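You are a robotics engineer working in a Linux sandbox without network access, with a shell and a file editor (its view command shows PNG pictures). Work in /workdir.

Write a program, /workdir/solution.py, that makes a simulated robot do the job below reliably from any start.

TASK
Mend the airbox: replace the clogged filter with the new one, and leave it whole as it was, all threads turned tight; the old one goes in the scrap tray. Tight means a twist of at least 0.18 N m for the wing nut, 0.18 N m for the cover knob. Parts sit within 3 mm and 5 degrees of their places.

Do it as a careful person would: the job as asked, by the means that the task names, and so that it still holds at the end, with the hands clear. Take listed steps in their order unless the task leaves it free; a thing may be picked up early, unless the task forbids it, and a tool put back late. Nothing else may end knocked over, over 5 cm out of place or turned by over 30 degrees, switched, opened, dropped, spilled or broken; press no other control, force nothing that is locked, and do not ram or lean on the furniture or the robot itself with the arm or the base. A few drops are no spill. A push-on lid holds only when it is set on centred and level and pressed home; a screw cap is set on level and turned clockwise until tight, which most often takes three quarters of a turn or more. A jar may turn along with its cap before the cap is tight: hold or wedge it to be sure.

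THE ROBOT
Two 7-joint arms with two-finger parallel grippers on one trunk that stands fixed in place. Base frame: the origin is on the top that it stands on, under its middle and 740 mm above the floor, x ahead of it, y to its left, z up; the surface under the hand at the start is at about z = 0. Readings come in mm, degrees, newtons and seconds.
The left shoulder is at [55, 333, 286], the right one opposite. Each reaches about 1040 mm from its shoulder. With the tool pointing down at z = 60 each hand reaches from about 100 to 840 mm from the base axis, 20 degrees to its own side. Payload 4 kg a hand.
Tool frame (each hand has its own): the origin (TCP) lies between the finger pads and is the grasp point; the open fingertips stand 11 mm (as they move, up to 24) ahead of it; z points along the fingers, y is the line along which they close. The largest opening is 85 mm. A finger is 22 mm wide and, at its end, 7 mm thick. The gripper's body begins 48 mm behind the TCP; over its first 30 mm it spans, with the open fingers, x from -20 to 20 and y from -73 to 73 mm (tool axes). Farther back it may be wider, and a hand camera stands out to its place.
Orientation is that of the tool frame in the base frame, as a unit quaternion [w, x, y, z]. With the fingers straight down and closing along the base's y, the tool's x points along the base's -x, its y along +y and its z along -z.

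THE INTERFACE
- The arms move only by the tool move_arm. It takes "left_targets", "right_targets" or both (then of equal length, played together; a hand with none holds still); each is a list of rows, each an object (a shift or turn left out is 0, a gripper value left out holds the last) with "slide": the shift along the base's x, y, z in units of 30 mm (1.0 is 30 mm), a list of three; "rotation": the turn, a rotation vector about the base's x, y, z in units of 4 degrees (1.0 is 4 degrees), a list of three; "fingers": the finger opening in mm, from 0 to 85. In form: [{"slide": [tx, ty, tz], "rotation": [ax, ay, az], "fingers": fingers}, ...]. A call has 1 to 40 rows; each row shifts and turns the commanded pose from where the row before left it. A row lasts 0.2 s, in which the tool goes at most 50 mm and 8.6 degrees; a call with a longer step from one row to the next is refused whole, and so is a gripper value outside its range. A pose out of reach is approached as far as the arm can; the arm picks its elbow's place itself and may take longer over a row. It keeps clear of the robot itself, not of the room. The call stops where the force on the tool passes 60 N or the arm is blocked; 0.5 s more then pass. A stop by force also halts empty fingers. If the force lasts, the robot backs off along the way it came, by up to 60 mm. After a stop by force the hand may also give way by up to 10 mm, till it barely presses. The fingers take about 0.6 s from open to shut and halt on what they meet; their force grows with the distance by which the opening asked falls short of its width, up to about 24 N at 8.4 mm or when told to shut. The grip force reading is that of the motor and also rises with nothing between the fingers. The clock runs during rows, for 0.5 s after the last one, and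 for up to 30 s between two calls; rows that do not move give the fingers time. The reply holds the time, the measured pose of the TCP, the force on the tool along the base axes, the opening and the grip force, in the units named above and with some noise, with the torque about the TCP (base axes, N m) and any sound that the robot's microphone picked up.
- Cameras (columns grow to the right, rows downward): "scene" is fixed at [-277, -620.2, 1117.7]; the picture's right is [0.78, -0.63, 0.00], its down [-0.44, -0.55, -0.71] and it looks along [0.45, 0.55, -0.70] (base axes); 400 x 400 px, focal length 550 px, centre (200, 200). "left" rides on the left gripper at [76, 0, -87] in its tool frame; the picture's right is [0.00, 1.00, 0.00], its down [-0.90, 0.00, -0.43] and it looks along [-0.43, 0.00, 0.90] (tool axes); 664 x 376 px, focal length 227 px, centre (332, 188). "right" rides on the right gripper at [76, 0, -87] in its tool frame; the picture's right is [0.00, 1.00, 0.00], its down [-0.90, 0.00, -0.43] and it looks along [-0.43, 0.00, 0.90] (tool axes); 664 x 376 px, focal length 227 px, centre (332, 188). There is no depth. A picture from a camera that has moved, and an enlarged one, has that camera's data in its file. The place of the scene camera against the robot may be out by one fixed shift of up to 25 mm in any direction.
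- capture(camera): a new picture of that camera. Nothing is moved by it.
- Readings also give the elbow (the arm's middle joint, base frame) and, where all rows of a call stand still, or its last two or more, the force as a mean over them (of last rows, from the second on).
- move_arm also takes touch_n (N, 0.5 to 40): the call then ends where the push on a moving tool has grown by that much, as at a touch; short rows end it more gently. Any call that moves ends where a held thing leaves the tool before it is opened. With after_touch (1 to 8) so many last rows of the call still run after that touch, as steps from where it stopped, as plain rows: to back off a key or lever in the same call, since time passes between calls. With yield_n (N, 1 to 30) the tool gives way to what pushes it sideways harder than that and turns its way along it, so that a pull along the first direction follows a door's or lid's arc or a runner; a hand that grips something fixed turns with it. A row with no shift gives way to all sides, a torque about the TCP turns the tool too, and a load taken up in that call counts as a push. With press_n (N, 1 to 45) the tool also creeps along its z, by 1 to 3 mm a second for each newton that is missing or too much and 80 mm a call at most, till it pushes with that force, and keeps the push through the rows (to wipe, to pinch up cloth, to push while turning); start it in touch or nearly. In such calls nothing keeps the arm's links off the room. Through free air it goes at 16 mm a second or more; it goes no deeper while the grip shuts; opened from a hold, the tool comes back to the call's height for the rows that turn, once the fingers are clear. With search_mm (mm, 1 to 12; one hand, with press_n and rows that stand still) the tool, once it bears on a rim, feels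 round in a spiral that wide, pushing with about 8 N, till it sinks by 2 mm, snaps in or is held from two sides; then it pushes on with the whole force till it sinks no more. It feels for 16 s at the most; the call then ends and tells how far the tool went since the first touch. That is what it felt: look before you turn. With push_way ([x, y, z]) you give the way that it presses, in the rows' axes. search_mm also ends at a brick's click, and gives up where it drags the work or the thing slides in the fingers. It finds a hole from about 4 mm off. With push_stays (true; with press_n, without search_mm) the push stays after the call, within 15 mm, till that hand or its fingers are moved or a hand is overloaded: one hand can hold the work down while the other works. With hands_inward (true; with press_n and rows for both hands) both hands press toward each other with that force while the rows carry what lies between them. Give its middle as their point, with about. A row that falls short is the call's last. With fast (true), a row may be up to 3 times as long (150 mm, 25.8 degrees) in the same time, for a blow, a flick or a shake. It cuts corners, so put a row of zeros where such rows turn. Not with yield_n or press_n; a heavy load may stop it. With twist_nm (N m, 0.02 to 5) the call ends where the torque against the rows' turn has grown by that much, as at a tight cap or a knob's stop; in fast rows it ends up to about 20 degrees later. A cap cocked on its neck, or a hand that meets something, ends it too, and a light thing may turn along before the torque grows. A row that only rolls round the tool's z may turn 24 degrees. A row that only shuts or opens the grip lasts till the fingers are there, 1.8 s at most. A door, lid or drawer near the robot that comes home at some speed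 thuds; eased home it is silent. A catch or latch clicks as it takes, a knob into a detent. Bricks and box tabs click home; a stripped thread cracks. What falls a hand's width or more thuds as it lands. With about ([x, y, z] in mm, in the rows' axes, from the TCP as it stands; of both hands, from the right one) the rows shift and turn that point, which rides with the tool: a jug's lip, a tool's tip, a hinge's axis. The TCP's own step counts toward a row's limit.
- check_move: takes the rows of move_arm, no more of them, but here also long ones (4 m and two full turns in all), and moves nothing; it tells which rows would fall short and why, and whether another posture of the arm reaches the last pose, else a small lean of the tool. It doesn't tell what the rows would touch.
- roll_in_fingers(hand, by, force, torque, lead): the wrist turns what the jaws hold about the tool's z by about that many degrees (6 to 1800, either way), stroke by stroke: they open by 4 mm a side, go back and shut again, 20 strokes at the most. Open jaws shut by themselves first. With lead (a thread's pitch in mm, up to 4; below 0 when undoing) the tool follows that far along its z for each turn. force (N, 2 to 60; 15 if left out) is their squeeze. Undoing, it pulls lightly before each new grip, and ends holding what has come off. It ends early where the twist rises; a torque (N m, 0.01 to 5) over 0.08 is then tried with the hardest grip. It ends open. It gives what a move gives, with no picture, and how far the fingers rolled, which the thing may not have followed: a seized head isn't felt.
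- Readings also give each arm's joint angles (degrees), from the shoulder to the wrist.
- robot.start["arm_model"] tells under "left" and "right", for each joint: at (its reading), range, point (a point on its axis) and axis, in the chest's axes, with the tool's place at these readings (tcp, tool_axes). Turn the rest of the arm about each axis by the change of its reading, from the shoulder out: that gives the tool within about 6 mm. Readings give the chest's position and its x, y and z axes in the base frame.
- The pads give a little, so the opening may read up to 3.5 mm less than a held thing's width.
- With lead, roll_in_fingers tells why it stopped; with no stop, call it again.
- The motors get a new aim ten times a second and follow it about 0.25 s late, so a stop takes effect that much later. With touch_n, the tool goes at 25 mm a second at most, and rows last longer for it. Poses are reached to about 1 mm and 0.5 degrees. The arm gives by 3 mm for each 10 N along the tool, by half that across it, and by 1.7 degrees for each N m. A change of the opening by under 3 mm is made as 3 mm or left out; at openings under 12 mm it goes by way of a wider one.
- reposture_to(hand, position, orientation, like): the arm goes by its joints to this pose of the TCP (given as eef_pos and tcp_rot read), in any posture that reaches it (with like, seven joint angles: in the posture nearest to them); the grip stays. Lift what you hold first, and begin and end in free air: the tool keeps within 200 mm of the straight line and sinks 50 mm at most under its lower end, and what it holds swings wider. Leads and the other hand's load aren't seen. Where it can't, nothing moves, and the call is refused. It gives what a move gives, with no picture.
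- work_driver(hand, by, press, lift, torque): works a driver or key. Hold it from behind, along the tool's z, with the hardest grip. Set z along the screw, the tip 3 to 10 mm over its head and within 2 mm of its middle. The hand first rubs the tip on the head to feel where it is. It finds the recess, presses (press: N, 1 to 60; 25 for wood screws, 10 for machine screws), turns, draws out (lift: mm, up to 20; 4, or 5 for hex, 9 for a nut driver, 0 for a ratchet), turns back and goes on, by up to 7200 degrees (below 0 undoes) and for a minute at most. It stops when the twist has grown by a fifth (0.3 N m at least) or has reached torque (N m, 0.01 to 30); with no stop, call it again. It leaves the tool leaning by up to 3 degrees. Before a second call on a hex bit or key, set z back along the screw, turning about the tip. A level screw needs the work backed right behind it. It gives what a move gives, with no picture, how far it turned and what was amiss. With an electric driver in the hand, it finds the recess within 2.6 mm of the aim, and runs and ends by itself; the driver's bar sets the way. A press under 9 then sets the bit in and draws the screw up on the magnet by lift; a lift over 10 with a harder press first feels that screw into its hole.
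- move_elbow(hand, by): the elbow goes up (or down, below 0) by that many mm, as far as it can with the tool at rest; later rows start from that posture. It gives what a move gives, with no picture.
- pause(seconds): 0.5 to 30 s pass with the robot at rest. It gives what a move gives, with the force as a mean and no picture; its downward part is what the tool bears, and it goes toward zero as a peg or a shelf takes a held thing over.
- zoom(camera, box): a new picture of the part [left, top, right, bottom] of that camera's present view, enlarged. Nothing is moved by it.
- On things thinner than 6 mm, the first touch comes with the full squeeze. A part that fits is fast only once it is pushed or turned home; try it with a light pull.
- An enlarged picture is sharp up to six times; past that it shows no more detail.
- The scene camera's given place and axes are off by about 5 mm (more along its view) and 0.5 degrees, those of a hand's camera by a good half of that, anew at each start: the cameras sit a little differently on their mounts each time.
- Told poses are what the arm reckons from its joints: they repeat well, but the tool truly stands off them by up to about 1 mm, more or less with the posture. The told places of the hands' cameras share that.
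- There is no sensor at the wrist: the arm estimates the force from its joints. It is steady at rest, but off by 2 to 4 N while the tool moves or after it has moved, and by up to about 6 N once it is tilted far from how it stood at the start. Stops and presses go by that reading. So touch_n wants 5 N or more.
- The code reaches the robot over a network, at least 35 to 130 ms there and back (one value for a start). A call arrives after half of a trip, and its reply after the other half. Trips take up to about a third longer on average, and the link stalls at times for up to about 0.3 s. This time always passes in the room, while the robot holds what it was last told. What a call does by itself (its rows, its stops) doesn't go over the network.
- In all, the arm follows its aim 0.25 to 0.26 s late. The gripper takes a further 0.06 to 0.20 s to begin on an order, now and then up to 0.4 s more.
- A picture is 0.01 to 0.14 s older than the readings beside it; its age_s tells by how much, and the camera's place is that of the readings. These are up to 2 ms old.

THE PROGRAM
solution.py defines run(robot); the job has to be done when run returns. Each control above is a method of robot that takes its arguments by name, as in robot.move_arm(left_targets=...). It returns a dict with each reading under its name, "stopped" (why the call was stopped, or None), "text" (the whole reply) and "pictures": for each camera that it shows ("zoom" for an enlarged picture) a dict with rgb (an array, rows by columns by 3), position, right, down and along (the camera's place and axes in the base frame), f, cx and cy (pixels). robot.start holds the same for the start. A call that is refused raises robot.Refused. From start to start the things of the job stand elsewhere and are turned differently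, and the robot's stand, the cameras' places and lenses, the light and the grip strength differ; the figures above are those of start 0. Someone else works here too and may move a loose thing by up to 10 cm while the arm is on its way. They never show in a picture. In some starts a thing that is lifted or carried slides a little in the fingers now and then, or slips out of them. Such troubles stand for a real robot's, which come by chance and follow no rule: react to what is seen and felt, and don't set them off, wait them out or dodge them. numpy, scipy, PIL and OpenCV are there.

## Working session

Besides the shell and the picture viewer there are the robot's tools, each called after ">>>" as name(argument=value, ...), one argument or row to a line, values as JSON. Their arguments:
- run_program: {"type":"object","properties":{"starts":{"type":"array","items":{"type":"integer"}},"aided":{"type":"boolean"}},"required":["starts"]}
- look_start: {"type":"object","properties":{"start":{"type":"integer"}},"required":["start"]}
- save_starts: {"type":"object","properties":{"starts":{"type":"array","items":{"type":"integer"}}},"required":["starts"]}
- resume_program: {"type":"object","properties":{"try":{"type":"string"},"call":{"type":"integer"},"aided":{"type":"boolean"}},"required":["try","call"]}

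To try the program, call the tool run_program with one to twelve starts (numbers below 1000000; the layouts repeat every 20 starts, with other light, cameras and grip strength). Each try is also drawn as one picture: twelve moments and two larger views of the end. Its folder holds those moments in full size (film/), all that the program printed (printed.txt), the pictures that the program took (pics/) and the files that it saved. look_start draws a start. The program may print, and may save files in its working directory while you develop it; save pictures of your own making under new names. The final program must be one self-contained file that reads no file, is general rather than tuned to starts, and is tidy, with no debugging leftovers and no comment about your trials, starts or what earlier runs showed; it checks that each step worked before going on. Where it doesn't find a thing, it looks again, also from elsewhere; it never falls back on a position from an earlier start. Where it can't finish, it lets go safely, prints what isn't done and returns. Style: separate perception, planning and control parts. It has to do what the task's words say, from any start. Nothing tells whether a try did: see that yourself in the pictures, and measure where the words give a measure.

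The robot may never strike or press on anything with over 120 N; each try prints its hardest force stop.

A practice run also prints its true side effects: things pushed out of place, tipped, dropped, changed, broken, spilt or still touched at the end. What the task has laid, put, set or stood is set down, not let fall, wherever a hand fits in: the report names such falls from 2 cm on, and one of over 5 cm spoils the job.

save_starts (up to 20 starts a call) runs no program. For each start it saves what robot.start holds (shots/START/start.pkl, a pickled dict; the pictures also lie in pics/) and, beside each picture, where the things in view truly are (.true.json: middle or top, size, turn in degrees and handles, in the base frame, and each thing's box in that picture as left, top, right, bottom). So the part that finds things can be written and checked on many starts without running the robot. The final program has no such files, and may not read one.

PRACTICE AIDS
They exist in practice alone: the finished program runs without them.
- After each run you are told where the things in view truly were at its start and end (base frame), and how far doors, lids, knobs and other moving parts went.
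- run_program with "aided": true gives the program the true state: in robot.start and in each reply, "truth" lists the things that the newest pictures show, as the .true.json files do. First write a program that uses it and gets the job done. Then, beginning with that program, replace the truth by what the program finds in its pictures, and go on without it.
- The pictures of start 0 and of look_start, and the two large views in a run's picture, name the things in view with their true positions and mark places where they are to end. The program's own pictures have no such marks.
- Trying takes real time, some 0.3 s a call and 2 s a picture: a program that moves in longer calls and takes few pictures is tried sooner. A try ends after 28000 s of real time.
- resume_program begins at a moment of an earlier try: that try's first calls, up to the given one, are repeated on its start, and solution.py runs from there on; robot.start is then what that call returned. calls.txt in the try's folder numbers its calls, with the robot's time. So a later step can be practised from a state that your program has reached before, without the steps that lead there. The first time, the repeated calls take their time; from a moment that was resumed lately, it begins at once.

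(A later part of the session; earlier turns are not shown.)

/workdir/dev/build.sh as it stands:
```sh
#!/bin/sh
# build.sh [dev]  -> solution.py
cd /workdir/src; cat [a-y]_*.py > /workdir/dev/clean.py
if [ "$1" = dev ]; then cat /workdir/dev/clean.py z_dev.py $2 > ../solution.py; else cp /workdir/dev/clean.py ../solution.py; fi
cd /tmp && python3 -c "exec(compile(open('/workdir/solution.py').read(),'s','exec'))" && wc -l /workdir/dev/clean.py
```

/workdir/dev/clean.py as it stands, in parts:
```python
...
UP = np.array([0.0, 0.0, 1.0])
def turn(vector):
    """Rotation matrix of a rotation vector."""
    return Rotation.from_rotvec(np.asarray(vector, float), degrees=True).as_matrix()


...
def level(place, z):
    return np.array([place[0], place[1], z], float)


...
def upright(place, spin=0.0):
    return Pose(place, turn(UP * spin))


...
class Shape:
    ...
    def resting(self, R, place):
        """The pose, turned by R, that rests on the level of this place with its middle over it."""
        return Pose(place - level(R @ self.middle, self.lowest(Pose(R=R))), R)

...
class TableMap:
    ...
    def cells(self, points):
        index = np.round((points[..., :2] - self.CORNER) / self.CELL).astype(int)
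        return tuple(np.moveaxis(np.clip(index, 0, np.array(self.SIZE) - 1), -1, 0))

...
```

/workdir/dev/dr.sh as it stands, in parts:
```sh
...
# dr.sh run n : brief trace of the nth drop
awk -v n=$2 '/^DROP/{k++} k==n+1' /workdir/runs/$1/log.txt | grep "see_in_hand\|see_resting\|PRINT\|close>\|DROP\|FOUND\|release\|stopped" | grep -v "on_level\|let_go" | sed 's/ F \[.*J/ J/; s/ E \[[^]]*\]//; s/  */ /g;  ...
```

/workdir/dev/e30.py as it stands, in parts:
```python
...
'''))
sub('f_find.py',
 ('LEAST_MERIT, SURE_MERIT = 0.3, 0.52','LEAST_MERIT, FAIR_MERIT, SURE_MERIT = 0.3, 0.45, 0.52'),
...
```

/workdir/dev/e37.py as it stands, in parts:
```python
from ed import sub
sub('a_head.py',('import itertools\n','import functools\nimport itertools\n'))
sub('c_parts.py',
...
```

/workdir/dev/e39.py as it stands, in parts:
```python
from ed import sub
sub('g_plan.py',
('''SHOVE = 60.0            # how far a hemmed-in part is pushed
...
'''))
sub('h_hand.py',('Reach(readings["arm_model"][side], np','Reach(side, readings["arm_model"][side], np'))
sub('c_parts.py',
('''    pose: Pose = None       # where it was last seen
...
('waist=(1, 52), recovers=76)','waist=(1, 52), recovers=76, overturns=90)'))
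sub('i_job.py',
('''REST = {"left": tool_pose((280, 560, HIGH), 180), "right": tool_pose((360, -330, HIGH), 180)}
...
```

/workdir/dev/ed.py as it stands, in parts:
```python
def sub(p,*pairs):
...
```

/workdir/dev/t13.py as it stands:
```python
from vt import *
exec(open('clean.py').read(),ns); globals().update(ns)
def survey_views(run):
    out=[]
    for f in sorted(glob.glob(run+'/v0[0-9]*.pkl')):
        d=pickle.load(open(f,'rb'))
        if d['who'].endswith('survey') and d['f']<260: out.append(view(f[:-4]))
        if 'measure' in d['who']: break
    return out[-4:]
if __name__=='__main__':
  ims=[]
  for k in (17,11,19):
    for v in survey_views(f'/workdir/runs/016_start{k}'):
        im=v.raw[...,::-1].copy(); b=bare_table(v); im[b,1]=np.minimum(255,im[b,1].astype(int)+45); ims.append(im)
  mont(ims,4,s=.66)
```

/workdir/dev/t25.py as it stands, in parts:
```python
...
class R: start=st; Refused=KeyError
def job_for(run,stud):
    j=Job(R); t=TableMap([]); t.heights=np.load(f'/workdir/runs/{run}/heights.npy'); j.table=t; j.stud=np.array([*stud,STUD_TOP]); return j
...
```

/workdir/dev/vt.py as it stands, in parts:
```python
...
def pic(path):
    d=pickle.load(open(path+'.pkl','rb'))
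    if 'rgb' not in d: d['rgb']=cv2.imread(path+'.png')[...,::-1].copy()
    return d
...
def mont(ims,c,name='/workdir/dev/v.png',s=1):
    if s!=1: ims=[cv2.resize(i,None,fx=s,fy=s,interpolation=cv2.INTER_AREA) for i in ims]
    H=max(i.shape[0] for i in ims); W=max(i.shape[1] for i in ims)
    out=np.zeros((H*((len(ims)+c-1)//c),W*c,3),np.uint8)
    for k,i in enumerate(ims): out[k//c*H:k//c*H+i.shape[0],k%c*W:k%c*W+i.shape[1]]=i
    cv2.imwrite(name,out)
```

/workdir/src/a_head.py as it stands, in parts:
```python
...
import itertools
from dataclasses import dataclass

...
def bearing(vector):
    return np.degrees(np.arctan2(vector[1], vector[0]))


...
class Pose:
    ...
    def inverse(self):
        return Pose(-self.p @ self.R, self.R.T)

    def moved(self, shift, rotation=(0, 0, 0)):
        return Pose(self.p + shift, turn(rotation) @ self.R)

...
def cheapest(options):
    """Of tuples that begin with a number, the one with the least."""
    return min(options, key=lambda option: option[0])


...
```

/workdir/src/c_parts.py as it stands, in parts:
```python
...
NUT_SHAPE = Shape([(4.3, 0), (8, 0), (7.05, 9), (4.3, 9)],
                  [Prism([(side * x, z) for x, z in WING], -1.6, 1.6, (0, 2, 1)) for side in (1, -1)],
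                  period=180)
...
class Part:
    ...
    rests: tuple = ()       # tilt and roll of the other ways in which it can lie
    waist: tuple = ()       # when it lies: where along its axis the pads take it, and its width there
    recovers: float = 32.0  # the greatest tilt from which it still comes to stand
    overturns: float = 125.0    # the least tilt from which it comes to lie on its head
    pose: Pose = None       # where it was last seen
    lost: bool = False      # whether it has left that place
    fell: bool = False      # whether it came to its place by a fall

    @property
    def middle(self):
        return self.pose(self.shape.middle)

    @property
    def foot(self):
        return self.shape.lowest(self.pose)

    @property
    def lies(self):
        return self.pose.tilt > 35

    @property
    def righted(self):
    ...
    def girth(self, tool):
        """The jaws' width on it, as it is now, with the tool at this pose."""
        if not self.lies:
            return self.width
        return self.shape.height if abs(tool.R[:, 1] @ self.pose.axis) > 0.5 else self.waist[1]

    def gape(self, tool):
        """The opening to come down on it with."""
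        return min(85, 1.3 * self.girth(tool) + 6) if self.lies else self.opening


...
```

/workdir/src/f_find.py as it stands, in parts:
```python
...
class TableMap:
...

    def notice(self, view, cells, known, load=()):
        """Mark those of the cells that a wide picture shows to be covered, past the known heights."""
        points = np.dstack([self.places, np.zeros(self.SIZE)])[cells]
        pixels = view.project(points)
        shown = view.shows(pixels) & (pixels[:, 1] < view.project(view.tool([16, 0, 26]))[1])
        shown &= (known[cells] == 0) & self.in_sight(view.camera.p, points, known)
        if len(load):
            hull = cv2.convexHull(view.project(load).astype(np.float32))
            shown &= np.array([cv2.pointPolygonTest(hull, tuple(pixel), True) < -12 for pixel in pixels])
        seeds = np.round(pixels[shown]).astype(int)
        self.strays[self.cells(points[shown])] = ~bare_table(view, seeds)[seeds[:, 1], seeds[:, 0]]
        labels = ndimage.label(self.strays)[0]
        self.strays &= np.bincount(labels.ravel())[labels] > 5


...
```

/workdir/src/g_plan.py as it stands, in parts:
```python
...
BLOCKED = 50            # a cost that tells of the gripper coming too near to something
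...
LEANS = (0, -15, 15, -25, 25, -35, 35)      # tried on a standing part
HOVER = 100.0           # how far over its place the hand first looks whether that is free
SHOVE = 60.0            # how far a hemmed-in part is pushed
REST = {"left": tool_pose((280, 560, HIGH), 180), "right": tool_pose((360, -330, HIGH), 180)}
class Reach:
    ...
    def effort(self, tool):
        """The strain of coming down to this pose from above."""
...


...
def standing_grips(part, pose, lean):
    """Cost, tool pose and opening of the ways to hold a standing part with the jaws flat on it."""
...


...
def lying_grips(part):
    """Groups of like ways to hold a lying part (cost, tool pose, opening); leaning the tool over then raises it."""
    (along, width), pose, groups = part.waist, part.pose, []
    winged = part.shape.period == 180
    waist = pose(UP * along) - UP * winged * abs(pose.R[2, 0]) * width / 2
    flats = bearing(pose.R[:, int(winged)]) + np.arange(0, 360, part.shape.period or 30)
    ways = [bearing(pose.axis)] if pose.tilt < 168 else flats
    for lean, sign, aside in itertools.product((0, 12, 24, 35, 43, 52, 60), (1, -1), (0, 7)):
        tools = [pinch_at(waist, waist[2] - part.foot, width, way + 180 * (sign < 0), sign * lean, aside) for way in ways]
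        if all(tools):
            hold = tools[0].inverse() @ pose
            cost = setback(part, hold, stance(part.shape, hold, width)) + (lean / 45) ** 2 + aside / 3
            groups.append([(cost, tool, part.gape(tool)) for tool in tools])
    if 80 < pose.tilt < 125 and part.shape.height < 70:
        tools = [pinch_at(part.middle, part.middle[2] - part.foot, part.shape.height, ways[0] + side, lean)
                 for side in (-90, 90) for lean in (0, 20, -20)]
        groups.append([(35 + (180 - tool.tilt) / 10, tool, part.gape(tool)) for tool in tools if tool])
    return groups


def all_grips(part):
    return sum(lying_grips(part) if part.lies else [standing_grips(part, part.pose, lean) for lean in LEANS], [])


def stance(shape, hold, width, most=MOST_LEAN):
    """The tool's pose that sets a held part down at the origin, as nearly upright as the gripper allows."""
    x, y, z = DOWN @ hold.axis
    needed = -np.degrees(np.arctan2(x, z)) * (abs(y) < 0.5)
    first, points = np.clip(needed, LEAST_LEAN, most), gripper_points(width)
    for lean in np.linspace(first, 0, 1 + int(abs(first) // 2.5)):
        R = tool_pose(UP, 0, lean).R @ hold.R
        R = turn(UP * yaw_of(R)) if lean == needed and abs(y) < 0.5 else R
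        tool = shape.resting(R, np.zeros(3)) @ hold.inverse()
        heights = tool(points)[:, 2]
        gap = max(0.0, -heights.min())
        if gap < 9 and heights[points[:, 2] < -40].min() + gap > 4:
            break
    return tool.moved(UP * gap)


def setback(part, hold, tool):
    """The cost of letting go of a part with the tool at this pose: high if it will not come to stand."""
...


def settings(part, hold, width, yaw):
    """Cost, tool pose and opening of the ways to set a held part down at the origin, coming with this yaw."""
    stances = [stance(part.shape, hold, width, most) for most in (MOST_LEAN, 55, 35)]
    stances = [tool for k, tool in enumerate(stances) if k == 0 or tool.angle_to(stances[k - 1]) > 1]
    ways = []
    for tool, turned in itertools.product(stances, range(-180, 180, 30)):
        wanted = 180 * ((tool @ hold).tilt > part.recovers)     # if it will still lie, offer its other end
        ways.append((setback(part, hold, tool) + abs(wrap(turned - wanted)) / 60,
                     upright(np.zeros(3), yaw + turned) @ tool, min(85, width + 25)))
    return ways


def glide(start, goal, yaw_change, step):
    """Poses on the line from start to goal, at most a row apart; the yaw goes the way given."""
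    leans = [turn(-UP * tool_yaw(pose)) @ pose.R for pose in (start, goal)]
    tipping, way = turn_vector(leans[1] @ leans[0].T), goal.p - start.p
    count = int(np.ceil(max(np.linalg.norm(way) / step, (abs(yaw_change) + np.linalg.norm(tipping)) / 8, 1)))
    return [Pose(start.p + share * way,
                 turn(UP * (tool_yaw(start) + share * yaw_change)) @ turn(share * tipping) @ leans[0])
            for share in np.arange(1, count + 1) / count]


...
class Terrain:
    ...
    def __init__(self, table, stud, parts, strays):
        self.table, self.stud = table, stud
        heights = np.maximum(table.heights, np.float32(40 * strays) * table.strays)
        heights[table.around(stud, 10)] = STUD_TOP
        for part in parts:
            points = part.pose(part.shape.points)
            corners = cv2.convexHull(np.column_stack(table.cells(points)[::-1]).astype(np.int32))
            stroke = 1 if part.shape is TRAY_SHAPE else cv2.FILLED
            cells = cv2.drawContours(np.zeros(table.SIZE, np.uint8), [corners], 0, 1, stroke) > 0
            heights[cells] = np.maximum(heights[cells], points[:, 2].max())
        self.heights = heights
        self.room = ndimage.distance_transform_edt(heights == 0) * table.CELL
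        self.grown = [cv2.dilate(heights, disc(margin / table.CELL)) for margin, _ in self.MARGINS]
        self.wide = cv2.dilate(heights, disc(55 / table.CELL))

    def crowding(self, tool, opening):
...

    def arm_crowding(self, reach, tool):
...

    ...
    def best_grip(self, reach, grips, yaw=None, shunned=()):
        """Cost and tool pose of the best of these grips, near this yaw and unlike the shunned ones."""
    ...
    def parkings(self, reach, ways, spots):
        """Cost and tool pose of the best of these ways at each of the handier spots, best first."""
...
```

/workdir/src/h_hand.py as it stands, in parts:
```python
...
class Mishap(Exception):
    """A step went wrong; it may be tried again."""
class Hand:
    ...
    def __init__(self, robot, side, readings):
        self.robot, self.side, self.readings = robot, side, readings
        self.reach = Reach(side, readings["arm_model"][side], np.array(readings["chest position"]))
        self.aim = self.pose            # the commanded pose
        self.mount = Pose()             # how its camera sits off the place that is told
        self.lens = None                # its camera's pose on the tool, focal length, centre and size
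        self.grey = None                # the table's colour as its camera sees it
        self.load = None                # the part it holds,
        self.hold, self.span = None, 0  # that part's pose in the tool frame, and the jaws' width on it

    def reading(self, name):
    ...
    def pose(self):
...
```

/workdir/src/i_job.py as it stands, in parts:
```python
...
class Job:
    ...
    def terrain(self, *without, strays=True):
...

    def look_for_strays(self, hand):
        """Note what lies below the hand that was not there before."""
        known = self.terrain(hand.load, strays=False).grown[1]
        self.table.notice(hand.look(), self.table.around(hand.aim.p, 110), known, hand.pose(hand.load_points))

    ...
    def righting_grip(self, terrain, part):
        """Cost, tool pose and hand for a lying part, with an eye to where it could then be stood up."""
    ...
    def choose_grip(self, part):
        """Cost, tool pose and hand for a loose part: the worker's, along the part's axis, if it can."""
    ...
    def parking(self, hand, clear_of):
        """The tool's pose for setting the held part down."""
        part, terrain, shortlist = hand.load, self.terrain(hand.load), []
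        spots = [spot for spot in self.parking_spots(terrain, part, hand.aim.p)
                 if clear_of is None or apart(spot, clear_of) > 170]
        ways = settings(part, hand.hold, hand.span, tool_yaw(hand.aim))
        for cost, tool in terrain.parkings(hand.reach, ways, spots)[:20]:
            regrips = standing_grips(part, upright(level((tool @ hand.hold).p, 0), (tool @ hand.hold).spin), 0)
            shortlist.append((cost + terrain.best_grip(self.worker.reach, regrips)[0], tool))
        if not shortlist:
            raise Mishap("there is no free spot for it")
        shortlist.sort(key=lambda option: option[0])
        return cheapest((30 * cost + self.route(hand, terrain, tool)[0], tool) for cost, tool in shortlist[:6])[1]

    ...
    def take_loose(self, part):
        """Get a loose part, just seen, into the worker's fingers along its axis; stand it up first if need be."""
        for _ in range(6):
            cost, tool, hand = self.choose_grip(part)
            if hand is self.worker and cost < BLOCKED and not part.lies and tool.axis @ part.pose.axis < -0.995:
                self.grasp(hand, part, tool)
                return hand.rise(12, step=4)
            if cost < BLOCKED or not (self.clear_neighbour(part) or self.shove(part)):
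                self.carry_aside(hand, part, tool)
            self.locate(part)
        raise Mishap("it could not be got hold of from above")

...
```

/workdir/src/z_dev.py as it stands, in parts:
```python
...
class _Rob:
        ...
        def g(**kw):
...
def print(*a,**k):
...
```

```bash
cd /workdir/dev; awk '/^DROP/{k++} k==2' ../runs/028_start57/log.txt | grep NOTICE | sed 's/recover>//;s/look_for_strays//' | cut -c1-100 | head -14; cat > t28.py <<'E'
from t25 import *
import time
j=job_for('028_start57',(282.7,211.9)); part=j.nut
j.old.pose=upright(level(j.stud,36)); j.cover.pose=upright((219,-49,0)); j.knob.pose=upright((179,110,0)); j.retainer.pose=upright((418,170,0)); j.new.pose=upright((491,378,0))
H=j.terrain().heights; i,k=j.table.cells(np.array([300,50]))
for row in H[i+40:i-44:-4,k+72:k-80:-4]: print(''.join('%3d'%v if v else '  .' for v in row))
for way in (-150,-63,-31,-124):
  part.pose=part.shape.resting(turn(UP*(way+73))@turn([0,96,0])@turn(UP*73),np.array([239,70,0.])); ter=j.terrain(part); h=j.worker
  t0=time.time(); c,t,hh=j.righting_grip(ter,part)
  print(way,'chosen',round(c),hh.side,round(part.girth(t)),'%.1fs'%(time.time()-t0),[(round(g[0][0]),round(min(99,h.reach.effort(g[0][1]))),ter.crowding(*g[0][1:]),ter.arm_crowding(h.reach,g[0][1])) for g in lying_grips(part) if g])
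E
python3 t28.py | sed 's/np.float64//g'
```

```text
   v087 NOTICE locate>inspect> 0 
   v091 NOTICE locate>inspect> 0 
   v094 NOTICE take_loose>carry_aside>park> 0 
   v096 NOTICE take_loose>locate>inspect> 0 
   v099 NOTICE take_loose>carry_aside>park> 0 
   v101 NOTICE take_loose>locate>inspect> 0 
   v104 NOTICE take_loose>carry_aside>park> 0 
   v106 NOTICE take_loose>locate>inspect> 0 
   v109 NOTICE take_loose>carry_aside>park> 0 
   v111 NOTICE take_loose>locate>inspect> 0 
   v114 NOTICE take_loose>carry_aside>park> 0 
   v116 NOTICE take_loose>locate>inspect> 0 
   v119 NOTICE take_loose>carry_aside>park> 0 
   v121 NOTICE take_loose>locate>inspect> 0 
  . 50 50 50  .  .  .  .  .  .  .  .  . 20 80100130150180200230260270220170  .  .  .  .  .  .  .  .  .  .  .280280
  . 50 50 50  .  .  .  .  .  .  .  .  .  . 60 90110140170190220240270240190  .  .  .  .  .  .  .  .  .  .  .  .280
  . 50 50  .  .  .  .  .  .  .  .  .  .  .  . 70100120150180200230250270220170  .  .  .  .  .  .  .  .  .  .  .  .
  .  .  .  .  .  5  5  .  .  .  .  . 11  .  . 60 90110140160190210240270250200  .  .  .  .  .  .  .  .  .  .  .  .
  .  .  .  .  . 72 72  5  .  .  . 11 11 11  .  . 70100120150170200230250270220170  .  .  .  .  .  .  .  .  .  .  .
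  .  .  .  5 72 72 72 72  5  .  . 11 11 11  .  . 60 80110130160190210240260250200  .  .  .  .  .  .  .  .  .  .  .
  .  .  5 72 72 72 72 72  5  5  .  .  .  .  .  .  . 70100120150170200220250280230180  .  .  .  .  .  .  .  .  .  .
  .  .  5 72 72 72 72 58  5  5  5  .  .  .  .  .  . 50 80110130160180210240260250200  .  .  .  .  .  .  .  .  .  .
  .  .  .  5 72 72 58 58 58  5  5  5  .  .  .  .  .  . 70 90120140170200220250 10  .  .  .  .  .  .  .  .  .  .  .
  .  .  .  .  5  5  5 58 58 41 41 41  5  .  .  .  .  . 20 80100130160180190  .  .  .  .  .  .  .  .  .  .  .  .  .
  .  .  .  .  .  .  5  5 41 86 86 86 41  5  .  .  .  .  . 70 90120120  .  .  .  .  .  .  .  .  .  .  .  .  .  .  .
  .  .  .  .  .  .  5  5 41 86134 86 41  5  5  .  .  .  .  . 60  .  .  .  .  .  .  .  .  .  .  .  .  .  .  .  .  .
  .  .  .  .  .  .  .  5 41 86 86 86 41  5  5  .  .  .  .  .  .  . 88 88  .  .  .  .  .  .  .  .  .  .  .  .  .  .
  .  .  .  .  .  .  .  .  5 41 41 41  5  .  .  .  .  .  .  .  .  . 88 88 88  .  .  .  .  .  .  .  .  .  .  .  .  .
  .  .  .  .  .  .  .  .  .  5  5  5  .  .  .  .  .  .  .  .  . 88 88 88 88 88  .  .  .  .  .  .  .  .  .  .  .  .
  .  .  .  .  .  .  .  .  .  .  .  .  .  .  . 22  .  .  .  .  . 88 88 88 88 88  .  .  .  .  .  .  .  .  .  .  .  .
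  .  .  .  .  .  .  .  .  .  .  .  .  .  . 22 22 22  .  .  .  .  . 88 88  .  .  4  4  4  .  .  .  .  .  .  .  .  .
  .  .  .  .  .  .  .  .  .  .  .  .  .  .  . 22  .  .  .  . 50  .  .  .  .  .  4  4  4  4  .  .  .  .  .  .  .  .
  .  .  .  .  .  .  .  .  .  .  .  .  .  .  .  .  .  .  . 30 40 10  .  .  4  4  4  4  4  4  4  .  .  .  .  .  .  .
  .  .  .  .  .  .  .  .  .  .  .  .  .  .  .  .  .  .  .  . 10  .  .  .  4  4  4  4  4  4  4  4  .  .  .  .  .420
  .  .420420420420  .  .  .  .  .  .  .  .  .  .  .  .  .  .  .  .  .  .  4  4  4  4  4  4  4  4  4  .  .420420420
-150 chosen 21 right 36 0.6s [(20, 0, (1.0), (0.0)), (23, 0, (1.0), (0.0)), (7, 2, (65.0), (0.0)), (9, 2, (65.0), (0.0)), (22, 0, (65.0), (0.0)), (7, 1, (65.0), (0.0)), (35, 0, (65.0), (0.0))]
-63 chosen 40 right 19 0.4s [(20, 1, (65.0), (0.0)), (23, 1, (65.0), (0.0)), (7, 0, (65.0), (0.0)), (9, 0, (65.0), (0.0)), (22, 1, (65.0), (0.0)), (7, 0, (65.0), (0.0)), (35, 0, (5.0), (0.0))]
-31 chosen 38 right 19 0.4s [(20, 3, (65.0), (0.0)), (23, 3, (65.0), (0.0)), (7, 0, (65.0), (0.0)), (9, 0, (65.0), (0.0)), (22, 3, (65.0), (0.0)), (7, 0, (65.0), (0.0)), (35, 0, (5.0), (0.0))]
-124 chosen 25 right 36 0.9s [(20, 0, (5.0), (0.0)), (23, 0, (5.0), (0.0)), (7, 1, (65.0), (0.0)), (9, 1, (65.0), (0.0)), (22, 0, (5.0), (0.0)), (7, 0, (65.0), (0.0)), (35, 0, (65.0), (0.0))]
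```

```bash
cd /workdir/dev; cat > e40.py <<'E'
from ed import sub
sub('a_head.py',('from dataclasses import dataclass','from dataclasses import dataclass, replace'))
sub('c_parts.py',
('''    @property
    def righted(self):''','''    @property
    def winged(self):
        return self.shape is NUT_SHAPE

    @property
    def righted(self):'''),
('''        if not self.lies:
            return self.width
        return self.shape.height if abs(tool.R[:, 1] @ self.pose.axis) > 0.5 else self.waist[1]
''','''        across, _, along = np.abs(tool.R[:, 1] @ self.pose.R)
        if self.lies:
            return self.shape.height if along > 0.5 else self.waist[1]
        return self.waist[1] if self.winged and across > 0.9 else self.width
'''),
('''        return min(85, 1.3 * self.girth(tool) + 6) if self.lies else self.opening
''','''        return self.opening if self.girth(tool) == self.width else min(85, 1.3 * self.girth(tool) + 6)
'''))
sub('g_plan.py',
('SHOVE = 60.0 ','SHOVE = 45.0 '),
('''    winged = part.shape.period == 180
    waist = pose(UP * along) - UP * winged * abs(pose.R[2, 0]) * width / 2
    flats = bearing(pose.R[:, int(winged)])''','''    waist = pose(UP * along) - UP * part.winged * abs(pose.R[2, 0]) * width / 2
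    flats = bearing(pose.R[:, int(part.winged)])'''),
(('def all_grips','def stance'),'''def all_grips(part):
    """Every way to take a loose part; a wing nut may also be carried by the tips of its wings."""
    if part.lies:
        return sum(lying_grips(part), [])
    return [(cost + turned / 15, tool, part.gape(tool)) for turned in (0, 90)[:1 + part.winged] for lean in LEANS
            for cost, tool, _ in standing_grips(part, part.pose.moved(0, part.pose.axis * turned), lean)]


def regrips(part, pose):
    """The ways to take a part up again that is let go of at this pose."""
    left = replace(part, pose=pose)
    return all_grips(left) if pose.tilt > part.recovers else standing_grips(part, left.righted, 0)


'''),
(('    ways = []\n    for tool, turned','def glide'),'''    return [(setback(part, hold, tool) + abs(turned) / 60, upright(np.zeros(3), yaw + turned) @ tool,
             min(85, width + 25)) for tool, turned in itertools.product(stances, range(-180, 180, 30))]


'''),
('''        heights = np.maximum(table.heights, np.float32(40 * strays) * table.strays)
''','''        heights = np.maximum(table.heights, table.stray_heights() * strays)
'''))
sub('f_find.py',
('''    def notice(self, view''','''    def stray_heights(self):
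        """How tall the things on the stray cells may be, judged by their size."""
        labels, count = ndimage.label(self.strays)
        radii = ndimage.maximum(ndimage.distance_transform_edt(self.strays), labels, range(count + 1))
        return np.float32(np.clip(2.2 * self.CELL * np.array(radii), 40, 90)[labels] * self.strays)

    def notice(self, view'''))
sub('h_hand.py',
('''            self.aim = self.pose
        raise Mishap(f"the''','''            self.aim = self.pose
            if np.linalg.norm(self.reading("contact_force")) > 1.5 * self.TOUCH:
                break
        raise Mishap(f"the'''))
sub('i_job.py',
(('        for cost, tool in terrain.parkings(hand.reach, ways, spots)[:20]:','        if not shortlist:'),
'''        stands = (cheapest(ways)[1] @ hand.hold).tilt <= part.recovers
        for group in [ways] if stands else [[way] for way in ways[:12]]:
            for cost, tool in terrain.parkings(hand.reach, group, spots)[:20 if stands else 4]:
                shortlist.append((cost + terrain.best_grip(self.worker.reach, regrips(part, tool @ hand.hold))[0], tool))
'''),
('''            if hand is self.worker and cost < BLOCKED and not part.lies and tool.axis @ part.pose.axis < -0.995:
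''','''            square = not part.lies and tool.axis @ part.pose.axis < -0.995 and part.girth(tool) == part.width
            if hand is self.worker and cost < BLOCKED and square:
'''))
E
python3 e40.py && ./build.sh dev zz_drops.txt && cat > t28.py <<'E'
from t25 import *
import time
j=job_for('028_start57',(282.7,211.9)); part=j.nut
j.old.pose=upright(level(j.stud,36)); j.cover.pose=upright((219,-49,0)); j.knob.pose=upright((179,110,0)); j.retainer.pose=upright((418,170,0)); j.new.pose=upright((491,378,0))
for way in (-150,-63,-31,-124):
  part.pose=part.shape.resting(turn(UP*(way+73))@turn([0,96,0])@turn(UP*73),np.array([239,70,0.])); h=j.worker
  for k in range(3):
    t0=time.time(); c,t,hh=j.choose_grip(part); hh.load,hh.hold,hh.span,hh.aim=part,t.inverse()@part.pose,part.girth(t),t
    tool=j.parking(hh,None); part.pose=tool@hh.hold; hh.load=None
    print(way,'chosen',round(c),hh.side,hh.span,'->',part.middle.round(),'tilt %.0f'%part.pose.tilt,'%.1fs'%(time.time()-t0))
    if part.pose.tilt<32: break
    part.pose=part.shape.resting(turn(UP*bearing(part.pose.axis))@turn([0,96,0])@turn(UP*73),level(part.middle,0))
E
python3 t28.py; python3 t25.py 026_start106 282.7,211.9 | head -6
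```

```text
1948 /workdir/dev/clean.py
-150 chosen 21 right 36 -> [260.  70.  12.] tilt 53 2.5s
-150 chosen 25 right 36 -> [260.  70.  12.] tilt 53 2.5s
-150 chosen 25 right 36 -> [260.  70.  12.] tilt 53 2.5s
-63 chosen 40 right 19.0 -> [240.  90.   8.] tilt 96 1.7s
-63 chosen 12 right 36 -> [240.  70.  12.] tilt 61 2.9s
-63 chosen 25 right 36 -> [260.  70.  12.] tilt 53 2.5s
-31 chosen 38 right 19.0 -> [220. 310.   7.] tilt 96 2.3s
-31 chosen 13 right 36 -> [240.  90.  12.] tilt 41 3.4s
-31 chosen 29 left 36 -> [220. 310.  13.] tilt 41 2.2s
-124 chosen 25 right 36 -> [260.  70.  12.] tilt 53 2.5s
-124 chosen 25 right 36 -> [260.  70.  12.] tilt 53 2.2s
-124 chosen 25 right 36 -> [260.  70.  12.] tilt 53 2.2s
wing nut
0 .... #### #### .... g.g. g.g. g.g. ..g. ..g. .... .... ....
8 .... #### .... .... ssss ssss gsgs gsgs gsgs g.g. .... ....
16 .... #### .... ..ss ssss ssss gsgs gsgs gsgs gsgs .... ....
26 .... .... .... .... gsgs sgsg gggg gsgs gsgs gggg .... ....
40 sss. .... .... ssss gggg .g.g gsgs gggg gggg gggg s.ss ....Traceback (most recent call last):
  File "/workdir/dev/t25.py", line 28, in <module>
    print(r,' '.join(row),flush=True)
    ~~~~~^^^^^^^^^^^^^^^^^^^^^^^^^^^^
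BrokenPipeError: [Errno 32] Broken pipe
Exception ignored on flushing sys.stdout:
BrokenPipeError: [Errno 32] Broken pipe
```

```bash
cd /workdir/dev; ./build.sh dev; tail -3 ../solution.py
```

```text
1948 /workdir/dev/clean.py
    try: job.run()
    finally:
        if job.table: np.save('heights.npy',job.table.heights)
```

>>> run_program(
  starts=[120,121,122,123,125,126,135,136,137,138,139,66],
)

```text
start 120: the program ran to its end; ended at 1094 s after 656 calls; force stops 0; side effects: none; picture: runs/029_start120/film.png
truly, at the start (base frame, mm): new filter middle [425.0, 236.0, 25.0], turned -55.0 degrees; airbox cover middle [250.0, 150.0, 80.0], turned -90.0 degrees; cover knob middle [250.0, 150.0, 136.0], turned -90.0 degrees; scrap tray top [370.0, -230.0, 4.0], turned -90.0 degrees; leaflet middle [612.0, 242.0, 133.0], turned -89.0 degrees; spray can middle [690.0, 650.0, 98.0], turned -100.0 degrees; ball bearing middle [290.0, -90.0, 7.0], turned -85.0 degrees; scrap tray middle [370.0, -230.0, 15.0], turned -90.0 degrees
truly, at the end (base frame, mm): new filter middle [250.0, 150.0, 61.0], turned -46.0 degrees; airbox cover middle [250.0, 150.0, 80.0], turned -90.0 degrees; cover knob middle [250.0, 150.0, 136.0], turned -109.0 degrees; clogged filter middle [368.0, -232.0, 29.0], turned -165.0 degrees; scrap tray top [370.0, -230.0, 4.0], turned -90.0 degrees; scrap tray middle [370.0, -230.0, 15.0], turned -90.0 degrees
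The wing nut holds 0.43 N m.
The cover knob holds 0.36 N m.
The airbox is mended.

start 121: the program ran to its end; ended at 1085 s after 667 calls; force stops 0; side effects: none; picture: runs/029_start121/film.png
truly, at the start (base frame, mm): new filter middle [165.0, 319.0, 25.0], turned -180.0 degrees; airbox cover middle [150.0, 50.0, 80.0], turned -90.0 degrees; cover knob middle [150.0, 50.0, 136.0], turned -90.0 degrees; scrap tray top [270.0, -330.0, 4.0], turned -90.0 degrees; leaflet middle [476.0, 17.0, 133.0], turned -107.0 degrees; ball bearing middle [190.0, -190.0, 7.0], turned -85.0 degrees; scrap tray middle [270.0, -330.0, 15.0], turned -90.0 degrees
truly, at the end (base frame, mm): new filter middle [150.0, 50.0, 61.0], turned -163.0 degrees; airbox cover middle [150.0, 51.0, 80.0], turned -90.0 degrees; cover knob middle [150.0, 50.0, 136.0], turned -114.0 degrees; clogged filter middle [270.0, -332.0, 29.0], turned 120.0 degrees; scrap tray top [270.0, -330.0, 4.0], turned -90.0 degrees; oil bottle middle [570.0, -430.0, 102.0], turned -80.0 degrees; scrap tray middle [270.0, -330.0, 15.0], turned -90.0 degrees
put on the retainer: it slipped out of the fingers
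The wing nut holds 0.65 N m.
The cover knob holds 0.49 N m.
The airbox is mended.

start 122: the program ran to its end; ended at 1045 s after 638 calls; force stops 0; side effects: none; picture: runs/029_start122/film.png
truly, at the start (base frame, mm): new filter middle [306.0, -39.0, 25.0], turned -51.0 degrees; airbox cover middle [200.0, -50.0, 80.0], turned -90.0 degrees; cover knob middle [200.0, -50.0, 136.0], turned -90.0 degrees; scrap tray top [320.0, -430.0, 4.0], turned -90.0 degrees; oil bottle middle [620.0, -530.0, 102.0], turned -80.0 degrees; leaflet middle [545.0, 148.0, 133.0], turned -80.0 degrees; scrap tray middle [320.0, -430.0, 15.0], turned -90.0 degrees; ball bearing middle [240.0, -290.0, 7.0], turned -85.0 degrees
truly, at the end (base frame, mm): new filter middle [200.0, -50.0, 61.0], turned 57.0 degrees; airbox cover middle [201.0, -50.0, 80.0], turned -90.0 degrees; cover knob middle [200.0, -50.0, 136.0], turned -129.0 degrees; clogged filter middle [319.0, -430.0, 29.0], turned 60.0 degrees; scrap tray top [320.0, -430.0, 4.0], turned -90.0 degrees; scrap tray middle [320.0, -430.0, 15.0], turned -90.0 degrees; ball bearing middle [240.0, -290.0, 7.0], turned -85.0 degrees
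The wing nut holds 0.78 N m.
The cover knob holds 0.54 N m.
The airbox is mended.

start 123: the program ran to its end; ended at 1066 s after 653 calls; force stops 0; side effects: none; picture: runs/029_start123/film.png
truly, at the start (base frame, mm): new filter middle [320.0, 273.0, 25.0], turned 65.0 degrees; airbox cover middle [200.0, 100.0, 80.0], turned -90.0 degrees; cover knob middle [200.0, 100.0, 136.0], turned -90.0 degrees; scrap tray top [320.0, -280.0, 4.0], turned -90.0 degrees; leaflet middle [557.0, 80.0, 133.0], turned -94.0 degrees; ball bearing middle [240.0, -140.0, 7.0], turned -85.0 degrees; scrap tray middle [320.0, -280.0, 15.0], turned -90.0 degrees
truly, at the end (base frame, mm): new filter middle [200.0, 100.0, 61.0], turned 63.0 degrees; airbox cover middle [200.0, 100.0, 80.0], turned -90.0 degrees; cover knob middle [200.0, 100.0, 136.0], turned -47.0 degrees; clogged filter middle [319.0, -281.0, 29.0], turned 150.0 degrees; scrap tray top [320.0, -280.0, 4.0], turned -90.0 degrees; scrap tray middle [320.0, -280.0, 15.0], turned -90.0 degrees; oil bottle middle [620.0, -380.0, 102.0], turned -80.0 degrees
The wing nut holds 0.72 N m.
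The cover knob holds 0.54 N m.
The airbox is mended.

start 125: the program ran to its end; ended at 1127 s after 678 calls; force stops 0; side effects: none; picture: runs/029_start125/film.png
truly, at the start (base frame, mm): new filter middle [243.0, 462.0, 25.0], turned 7.0 degrees; airbox cover middle [250.0, 150.0, 80.0], turned -90.0 degrees; cover knob middle [250.0, 150.0, 136.0], turned -90.0 degrees; scrap tray top [370.0, -230.0, 4.0], turned -90.0 degrees; leaflet middle [516.0, 349.0, 133.0], turned -100.0 degrees; ball bearing middle [290.0, -90.0, 7.0], turned -85.0 degrees
truly, at the end (base frame, mm): new filter middle [250.0, 150.0, 61.0], turned -44.0 degrees; airbox cover middle [249.0, 150.0, 80.0], turned -93.0 degrees; cover knob middle [250.0, 150.0, 136.0], turned -127.0 degrees; clogged filter middle [371.0, -232.0, 29.0], turned -165.0 degrees; scrap tray top [370.0, -230.0, 4.0], turned -90.0 degrees; scrap tray middle [370.0, -230.0, 15.0], turned -90.0 degrees
take off the cover: it is not to be seen in the fingers
clearing the right hand: it slipped out of the fingers
take off the retainer: it slipped out of the fingers
The wing nut holds 0.90 N m.
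The cover knob holds 0.83 N m.
The airbox is mended.

start 126: the program ran to its end; ended at 1062 s after 643 calls; force stops 0; side effects: none; picture: runs/029_start126/film.png
truly, at the start (base frame, mm): new filter middle [362.0, 444.0, 25.0], turned 11.0 degrees; airbox cover middle [283.0, 212.0, 80.0], turned -135.0 degrees; cover knob middle [283.0, 212.0, 136.0], turned -135.0 degrees; scrap tray top [99.0, -141.0, 4.0], turned -135.0 degrees; leaflet middle [592.0, 156.0, 133.0], turned -147.0 degrees; ball bearing middle [141.0, 14.0, 7.0], turned -130.0 degrees
truly, at the end (base frame, mm): new filter middle [283.0, 212.0, 61.0], turned 19.0 degrees; filter retainer middle [283.0, 213.0, 92.0], turned -135.0 degrees; airbox cover middle [283.0, 212.0, 80.0], turned -135.0 degrees; wing nut middle [283.0, 212.0, 107.0], turned -27.0 degrees; cover knob middle [283.0, 212.0, 136.0], turned -157.0 degrees; clogged filter middle [100.0, -143.0, 29.0], turned 135.0 degrees; scrap tray top [99.0, -141.0, 4.0], turned -135.0 degrees; oil bottle middle [240.0, -424.0, 102.0], turned -125.0 degrees
The wing nut holds 0.47 N m.
The cover knob holds 0.49 N m.
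The airbox is mended.

start 135: the program ran to its end; ended at 1162 s after 686 calls; force stops 0; side effects: none; picture: runs/029_start135/film.png
truly, at the start (base frame, mm): new filter middle [449.0, 490.0, 25.0], turned -116.0 degrees; airbox cover middle [200.0, 50.0, 80.0], turned -90.0 degrees; cover knob middle [200.0, 50.0, 136.0], turned -90.0 degrees; scrap tray top [320.0, -330.0, 4.0], turned -90.0 degrees; leaflet middle [555.0, 186.0, 133.0], turned -79.0 degrees; ball bearing middle [240.0, -190.0, 7.0], turned -85.0 degrees; scrap tray middle [320.0, -330.0, 15.0], turned -90.0 degrees
truly, at the end (base frame, mm): new filter middle [201.0, 50.0, 61.0], turned -59.0 degrees; filter retainer middle [201.0, 50.0, 92.0], turned -90.0 degrees; airbox cover middle [200.0, 50.0, 80.0], turned -90.0 degrees; cover knob middle [200.0, 50.0, 136.0], turned 19.0 degrees; clogged filter middle [319.0, -331.0, 29.0], turned 71.0 degrees; scrap tray top [320.0, -330.0, 4.0], turned -90.0 degrees; scrap tray middle [320.0, -330.0, 15.0], turned -90.0 degrees; oil bottle middle [620.0, -430.0, 102.0], turned -80.0 degrees
put on the new filter: the fingers did not close on it squarely
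The wing nut holds 0.53 N m.
The cover knob holds 0.76 N m.
The airbox is mended.

start 136: the program ran to its end; ended at 1104 s after 685 calls; force stops 0; side effects: none; picture: runs/029_start136/film.png
truly, at the start (base frame, mm): new filter middle [217.0, 344.0, 25.0], turned -107.0 degrees; airbox cover middle [150.0, 0.0, 80.0], turned -90.0 degrees; cover knob middle [150.0, 0.0, 136.0], turned -90.0 degrees; scrap tray top [270.0, -380.0, 4.0], turned -90.0 degrees; leaflet middle [491.0, 55.0, 133.0], turned -73.0 degrees; ball bearing middle [190.0, -240.0, 7.0], turned -85.0 degrees; scrap tray middle [270.0, -380.0, 15.0], turned -90.0 degrees; oil bottle middle [570.0, -480.0, 102.0], turned -80.0 degrees
truly, at the end (base frame, mm): new filter middle [150.0, 0.0, 61.0], turned -35.0 degrees; airbox cover middle [149.0, 0.0, 80.0], turned -86.0 degrees; cover knob middle [150.0, 0.0, 136.0], turned -93.0 degrees; clogged filter middle [269.0, -381.0, 29.0], turned 135.0 degrees; scrap tray top [270.0, -380.0, 4.0], turned -90.0 degrees; oil bottle middle [570.0, -480.0, 102.0], turned -80.0 degrees; scrap tray middle [270.0, -380.0, 15.0], turned -90.0 degrees
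The wing nut holds 0.64 N m.
The cover knob holds 0.61 N m.
The airbox is mended.

start 137: the program ran to its end; ended at 1119 s after 674 calls; force stops 0; side effects: none; picture: runs/029_start137/film.png
truly, at the start (base frame, mm): new filter middle [491.0, 378.0, 25.0], turned -119.0 degrees; airbox cover middle [283.0, 212.0, 80.0], turned -135.0 degrees; cover knob middle [283.0, 212.0, 136.0], turned -135.0 degrees; scrap tray top [99.0, -141.0, 4.0], turned -135.0 degrees; leaflet middle [496.0, 39.0, 133.0], turned -151.0 degrees; ball bearing middle [141.0, 14.0, 7.0], turned -130.0 degrees; scrap tray middle [99.0, -141.0, 15.0], turned -135.0 degrees
truly, at the end (base frame, mm): new filter middle [283.0, 213.0, 61.0], turned -171.0 degrees; filter retainer middle [283.0, 213.0, 92.0], turned -135.0 degrees; airbox cover middle [284.0, 212.0, 80.0], turned -130.0 degrees; wing nut middle [283.0, 212.0, 107.0], turned -46.0 degrees; cover knob middle [283.0, 212.0, 136.0], turned -161.0 degrees; clogged filter middle [103.0, -142.0, 29.0], turned -75.0 degrees; scrap tray top [99.0, -141.0, 4.0], turned -135.0 degrees; oil bottle middle [240.0, -424.0, 102.0], turned -125.0 degrees
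take off the wing nut: it slipped out of the fingers
The wing nut holds 0.59 N m.
The cover knob holds 0.63 N m.
The airbox is mended.

start 138: the program ran to its end; ended at 1107 s after 683 calls; force stops 0; side effects: none; picture: runs/029_start138/film.png
truly, at the start (base frame, mm): new filter middle [203.0, 335.0, 25.0], turned -1.0 degrees; airbox cover middle [150.0, 50.0, 80.0], turned -90.0 degrees; cover knob middle [150.0, 50.0, 136.0], turned -90.0 degrees; scrap tray top [270.0, -330.0, 4.0], turned -90.0 degrees; leaflet middle [489.0, 15.0, 133.0], turned -82.0 degrees; ball bearing middle [190.0, -190.0, 7.0], turned -85.0 degrees; scrap tray middle [270.0, -330.0, 15.0], turned -90.0 degrees; spray can middle [590.0, 550.0, 98.0], turned -100.0 degrees
truly, at the end (base frame, mm): new filter middle [150.0, 50.0, 61.0], turned 35.0 degrees; airbox cover middle [150.0, 49.0, 80.0], turned -86.0 degrees; cover knob middle [150.0, 50.0, 136.0], turned -111.0 degrees; clogged filter middle [268.0, -332.0, 29.0], turned 120.0 degrees; scrap tray top [270.0, -330.0, 4.0], turned -90.0 degrees; oil bottle middle [570.0, -430.0, 102.0], turned -80.0 degrees; scrap tray middle [270.0, -330.0, 15.0], turned -90.0 degrees
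put on the new filter: it slipped out of the fingers
The wing nut holds 0.47 N m.
The cover knob holds 0.52 N m.
The airbox is mended.

start 139: the program ran to its end; ended at 1119 s after 674 calls; force stops 0; side effects: none; picture: runs/029_start139/film.png
truly, at the start (base frame, mm): new filter middle [328.0, 446.0, 25.0], turned 108.0 degrees; airbox cover middle [200.0, 100.0, 80.0], turned -90.0 degrees; cover knob middle [200.0, 100.0, 136.0], turned -90.0 degrees; scrap tray top [320.0, -280.0, 4.0], turned -90.0 degrees; leaflet middle [459.0, 162.0, 133.0], turned -74.0 degrees; ball bearing middle [240.0, -140.0, 7.0], turned -85.0 degrees; spray can middle [640.0, 600.0, 98.0], turned -100.0 degrees; scrap tray middle [320.0, -280.0, 15.0], turned -90.0 degrees
truly, at the end (base frame, mm): new filter middle [200.0, 100.0, 61.0], turned -134.0 degrees; airbox cover middle [200.0, 100.0, 80.0], turned -90.0 degrees; cover knob middle [200.0, 100.0, 136.0], turned -122.0 degrees; clogged filter middle [319.0, -280.0, 29.0], turned 150.0 degrees; scrap tray top [320.0, -280.0, 4.0], turned -90.0 degrees; scrap tray middle [320.0, -280.0, 15.0], turned -90.0 degrees
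The wing nut holds 0.46 N m.
The cover knob holds 0.67 N m.
The airbox is mended.

start 66: the program ran to its end; ended at 1054 s after 649 calls; force stops 0; side effects: none; picture: runs/029_start66/film.png
truly, at the start (base frame, mm): new filter middle [362.0, 444.0, 25.0], turned 11.0 degrees; airbox cover middle [283.0, 212.0, 80.0], turned -135.0 degrees; cover knob middle [283.0, 212.0, 136.0], turned -135.0 degrees; scrap tray top [99.0, -141.0, 4.0], turned -135.0 degrees; leaflet middle [592.0, 156.0, 133.0], turned -147.0 degrees; ball bearing middle [141.0, 14.0, 7.0], turned -130.0 degrees
truly, at the end (base frame, mm): new filter middle [283.0, 212.0, 61.0], turned 49.0 degrees; filter retainer middle [282.0, 213.0, 92.0], turned -135.0 degrees; airbox cover middle [283.0, 212.0, 80.0], turned -135.0 degrees; wing nut middle [283.0, 212.0, 107.0], turned -38.0 degrees; cover knob middle [283.0, 212.0, 136.0], turned -150.0 degrees; clogged filter middle [101.0, -143.0, 29.0], turned 135.0 degrees; scrap tray top [99.0, -141.0, 4.0], turned -135.0 degrees; oil bottle middle [240.0, -424.0, 102.0], turned -125.0 degrees
The wing nut holds 0.53 N m.
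The cover knob holds 0.66 N m.
The airbox is mended.
```

```bash
cd /workdir/dev; cat vt.py | head -30; grep " cover met" ../runs/029_start137/log.txt | grep -v on_level | sed 's/ met \[[^]]*\]//; s/col.*//' | cut -c1-150
```

```text
# offline helpers
import sys,pickle,glob,cv2,numpy as np
ns={}
def load_src(*names):
    src=''.join(open(f'/workdir/src/{n}.py').read() for n in names); exec(compile(src,'src','exec'),ns); return ns
def pic(path):
    d=pickle.load(open(path+'.pkl','rb'))
    if 'rgb' not in d: d['rgb']=cv2.imread(path+'.png')[...,::-1].copy()
    return d
def view(path,mount=None,w=None):
    d=pic(path); Pose=ns['Pose']
    if 'R' in d: tool=Pose(d['p'],d['R']); w=d['w']
    else:
        Rc=np.column_stack([d['right'],d['down'],d['along']]); Rt=np.column_stack([[0,1,0],[-.903,0,-.43],[-.43,0,.903]])
        R=Rc@Rt.T; tool=Pose(d['position']-R@[76,0,-87],R); w=w or 85
    v=ns['View'](d,tool,w,mount or (Pose(*d['mount']) if 'mount' in d else Pose()),d.get('grey',np.array([135,128,117.]))); v.raw=d['rgb']; v.truth={t['name']:t for t in (d.get('truth') or [])}; v.name=path
    return v
def overlay(v,items,crop=True,s=1):
    im=np.ascontiguousarray(v.raw[...,::-1]); 
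    if s!=1: im=cv2.resize(im,None,fx=s,fy=s,interpolation=cv2.INTER_CUBIC)
    for k,(sh,po) in enumerate(items):
        _,px,n=v.contour(sh,po,[it for j,it in enumerate(items) if j!=k])
        for p in px: cv2.circle(im,tuple(np.round(((p+.5)*s-.5)*8).astype(int)),7,(0,255,0),-1,cv2.LINE_AA,3)
    im=im[::-1,::-1]; h,w=im.shape[:2]
    return np.ascontiguousarray(im[:,(w-h)//2:(w+h)//2] if crop and w>h else im)
def mont(ims,c,name='/workdir/dev/v.png',s=1):
    if s!=1: ims=[cv2.resize(i,None,fx=s,fy=s,interpolation=cv2.INTER_AREA) for i in ims]
    H=max(i.shape[0] for i in ims); W=max(i.shape[1] for i in ims)
    out=np.zeros((H*((len(ims)+c-1)//c),W*c,3),np.uint8)
    for k,i in enumerate(ims): out[k//c*H:k//c*H+i.shape[0],k%c*W:k%c*W+i.shape[1]]=i
   v002 recognise survey>spot cover [284.52 212.59  41.43] tilt 0.0 spin -0 
   v007 recognise measure>calibrate>calibrate cover [287.08 213.07  33.47] tilt 0.0 spin -0 
   v008 recognise measure>calibrate>calibrate cover [286.31 210.31  32.76] tilt 0.0 spin -0 
   v009 recognise measure>calibrate>calibrate cover [281.92 208.52  33.1 ] tilt 0.0 spin -0 
   v010 recognise measure>calibrate>calibrate cover [280.39 213.03  32.79] tilt 0.0 spin 0 
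   v011 recognise measure>calibrate>calibrate cover [283.08 215.22  33.26] tilt 0.0 spin 0 
   v012 recognise measure>calibrate>calibrate cover [284.48 214.91  32.95] tilt 0.0 spin -0 
   v028 recognise take_off>locate>inspect>see_on_stud cover [282.73 211.91  36.35] tilt 0.0 spin -0 
   v030 recognise take_off>park>lower_onto>see_in_hand cover [220.14 -29.15  26.68] tilt 0.2 spin 0 
   v031 fit_resting take_off>see_resting cover met 0.53 [220.61 -29.    44.44] tilt 0.0 spin 0 
   v095 fit_resting put_on>locate>inspect>see_resting cover met 0.51 [220.92 -29.01  44.24] tilt 0.4 spin 0 
   v096 recognise put_on>slip_on>see_in_hand cover [221.02 -29.5   13.41] tilt 0.4 spin 0 
   v097 recognise put_on>slip_on>see_in_hand cover [283.38 211.43 141.9 ] tilt 0.1 spin -0 
   v098 recognise put_on>slip_on>see_in_hand cover [283.5  211.16  36.86] tilt 0.5 spin -0 
   v099 recognise put_on>locate>inspect>see_on_stud cover [283.87 211.8   36.29] tilt 0.0 spin -0 
```

```bash
cd /workdir/dev; python3 - <<'E'
from t13 import *
mont([pic(f'/workdir/runs/029_start137/v{i:03d}')['rgb'][::-1,::-1,::-1] for i in (7,8,28,31,95,99)],3,s=.6)
E
```

```text
(no output)
```

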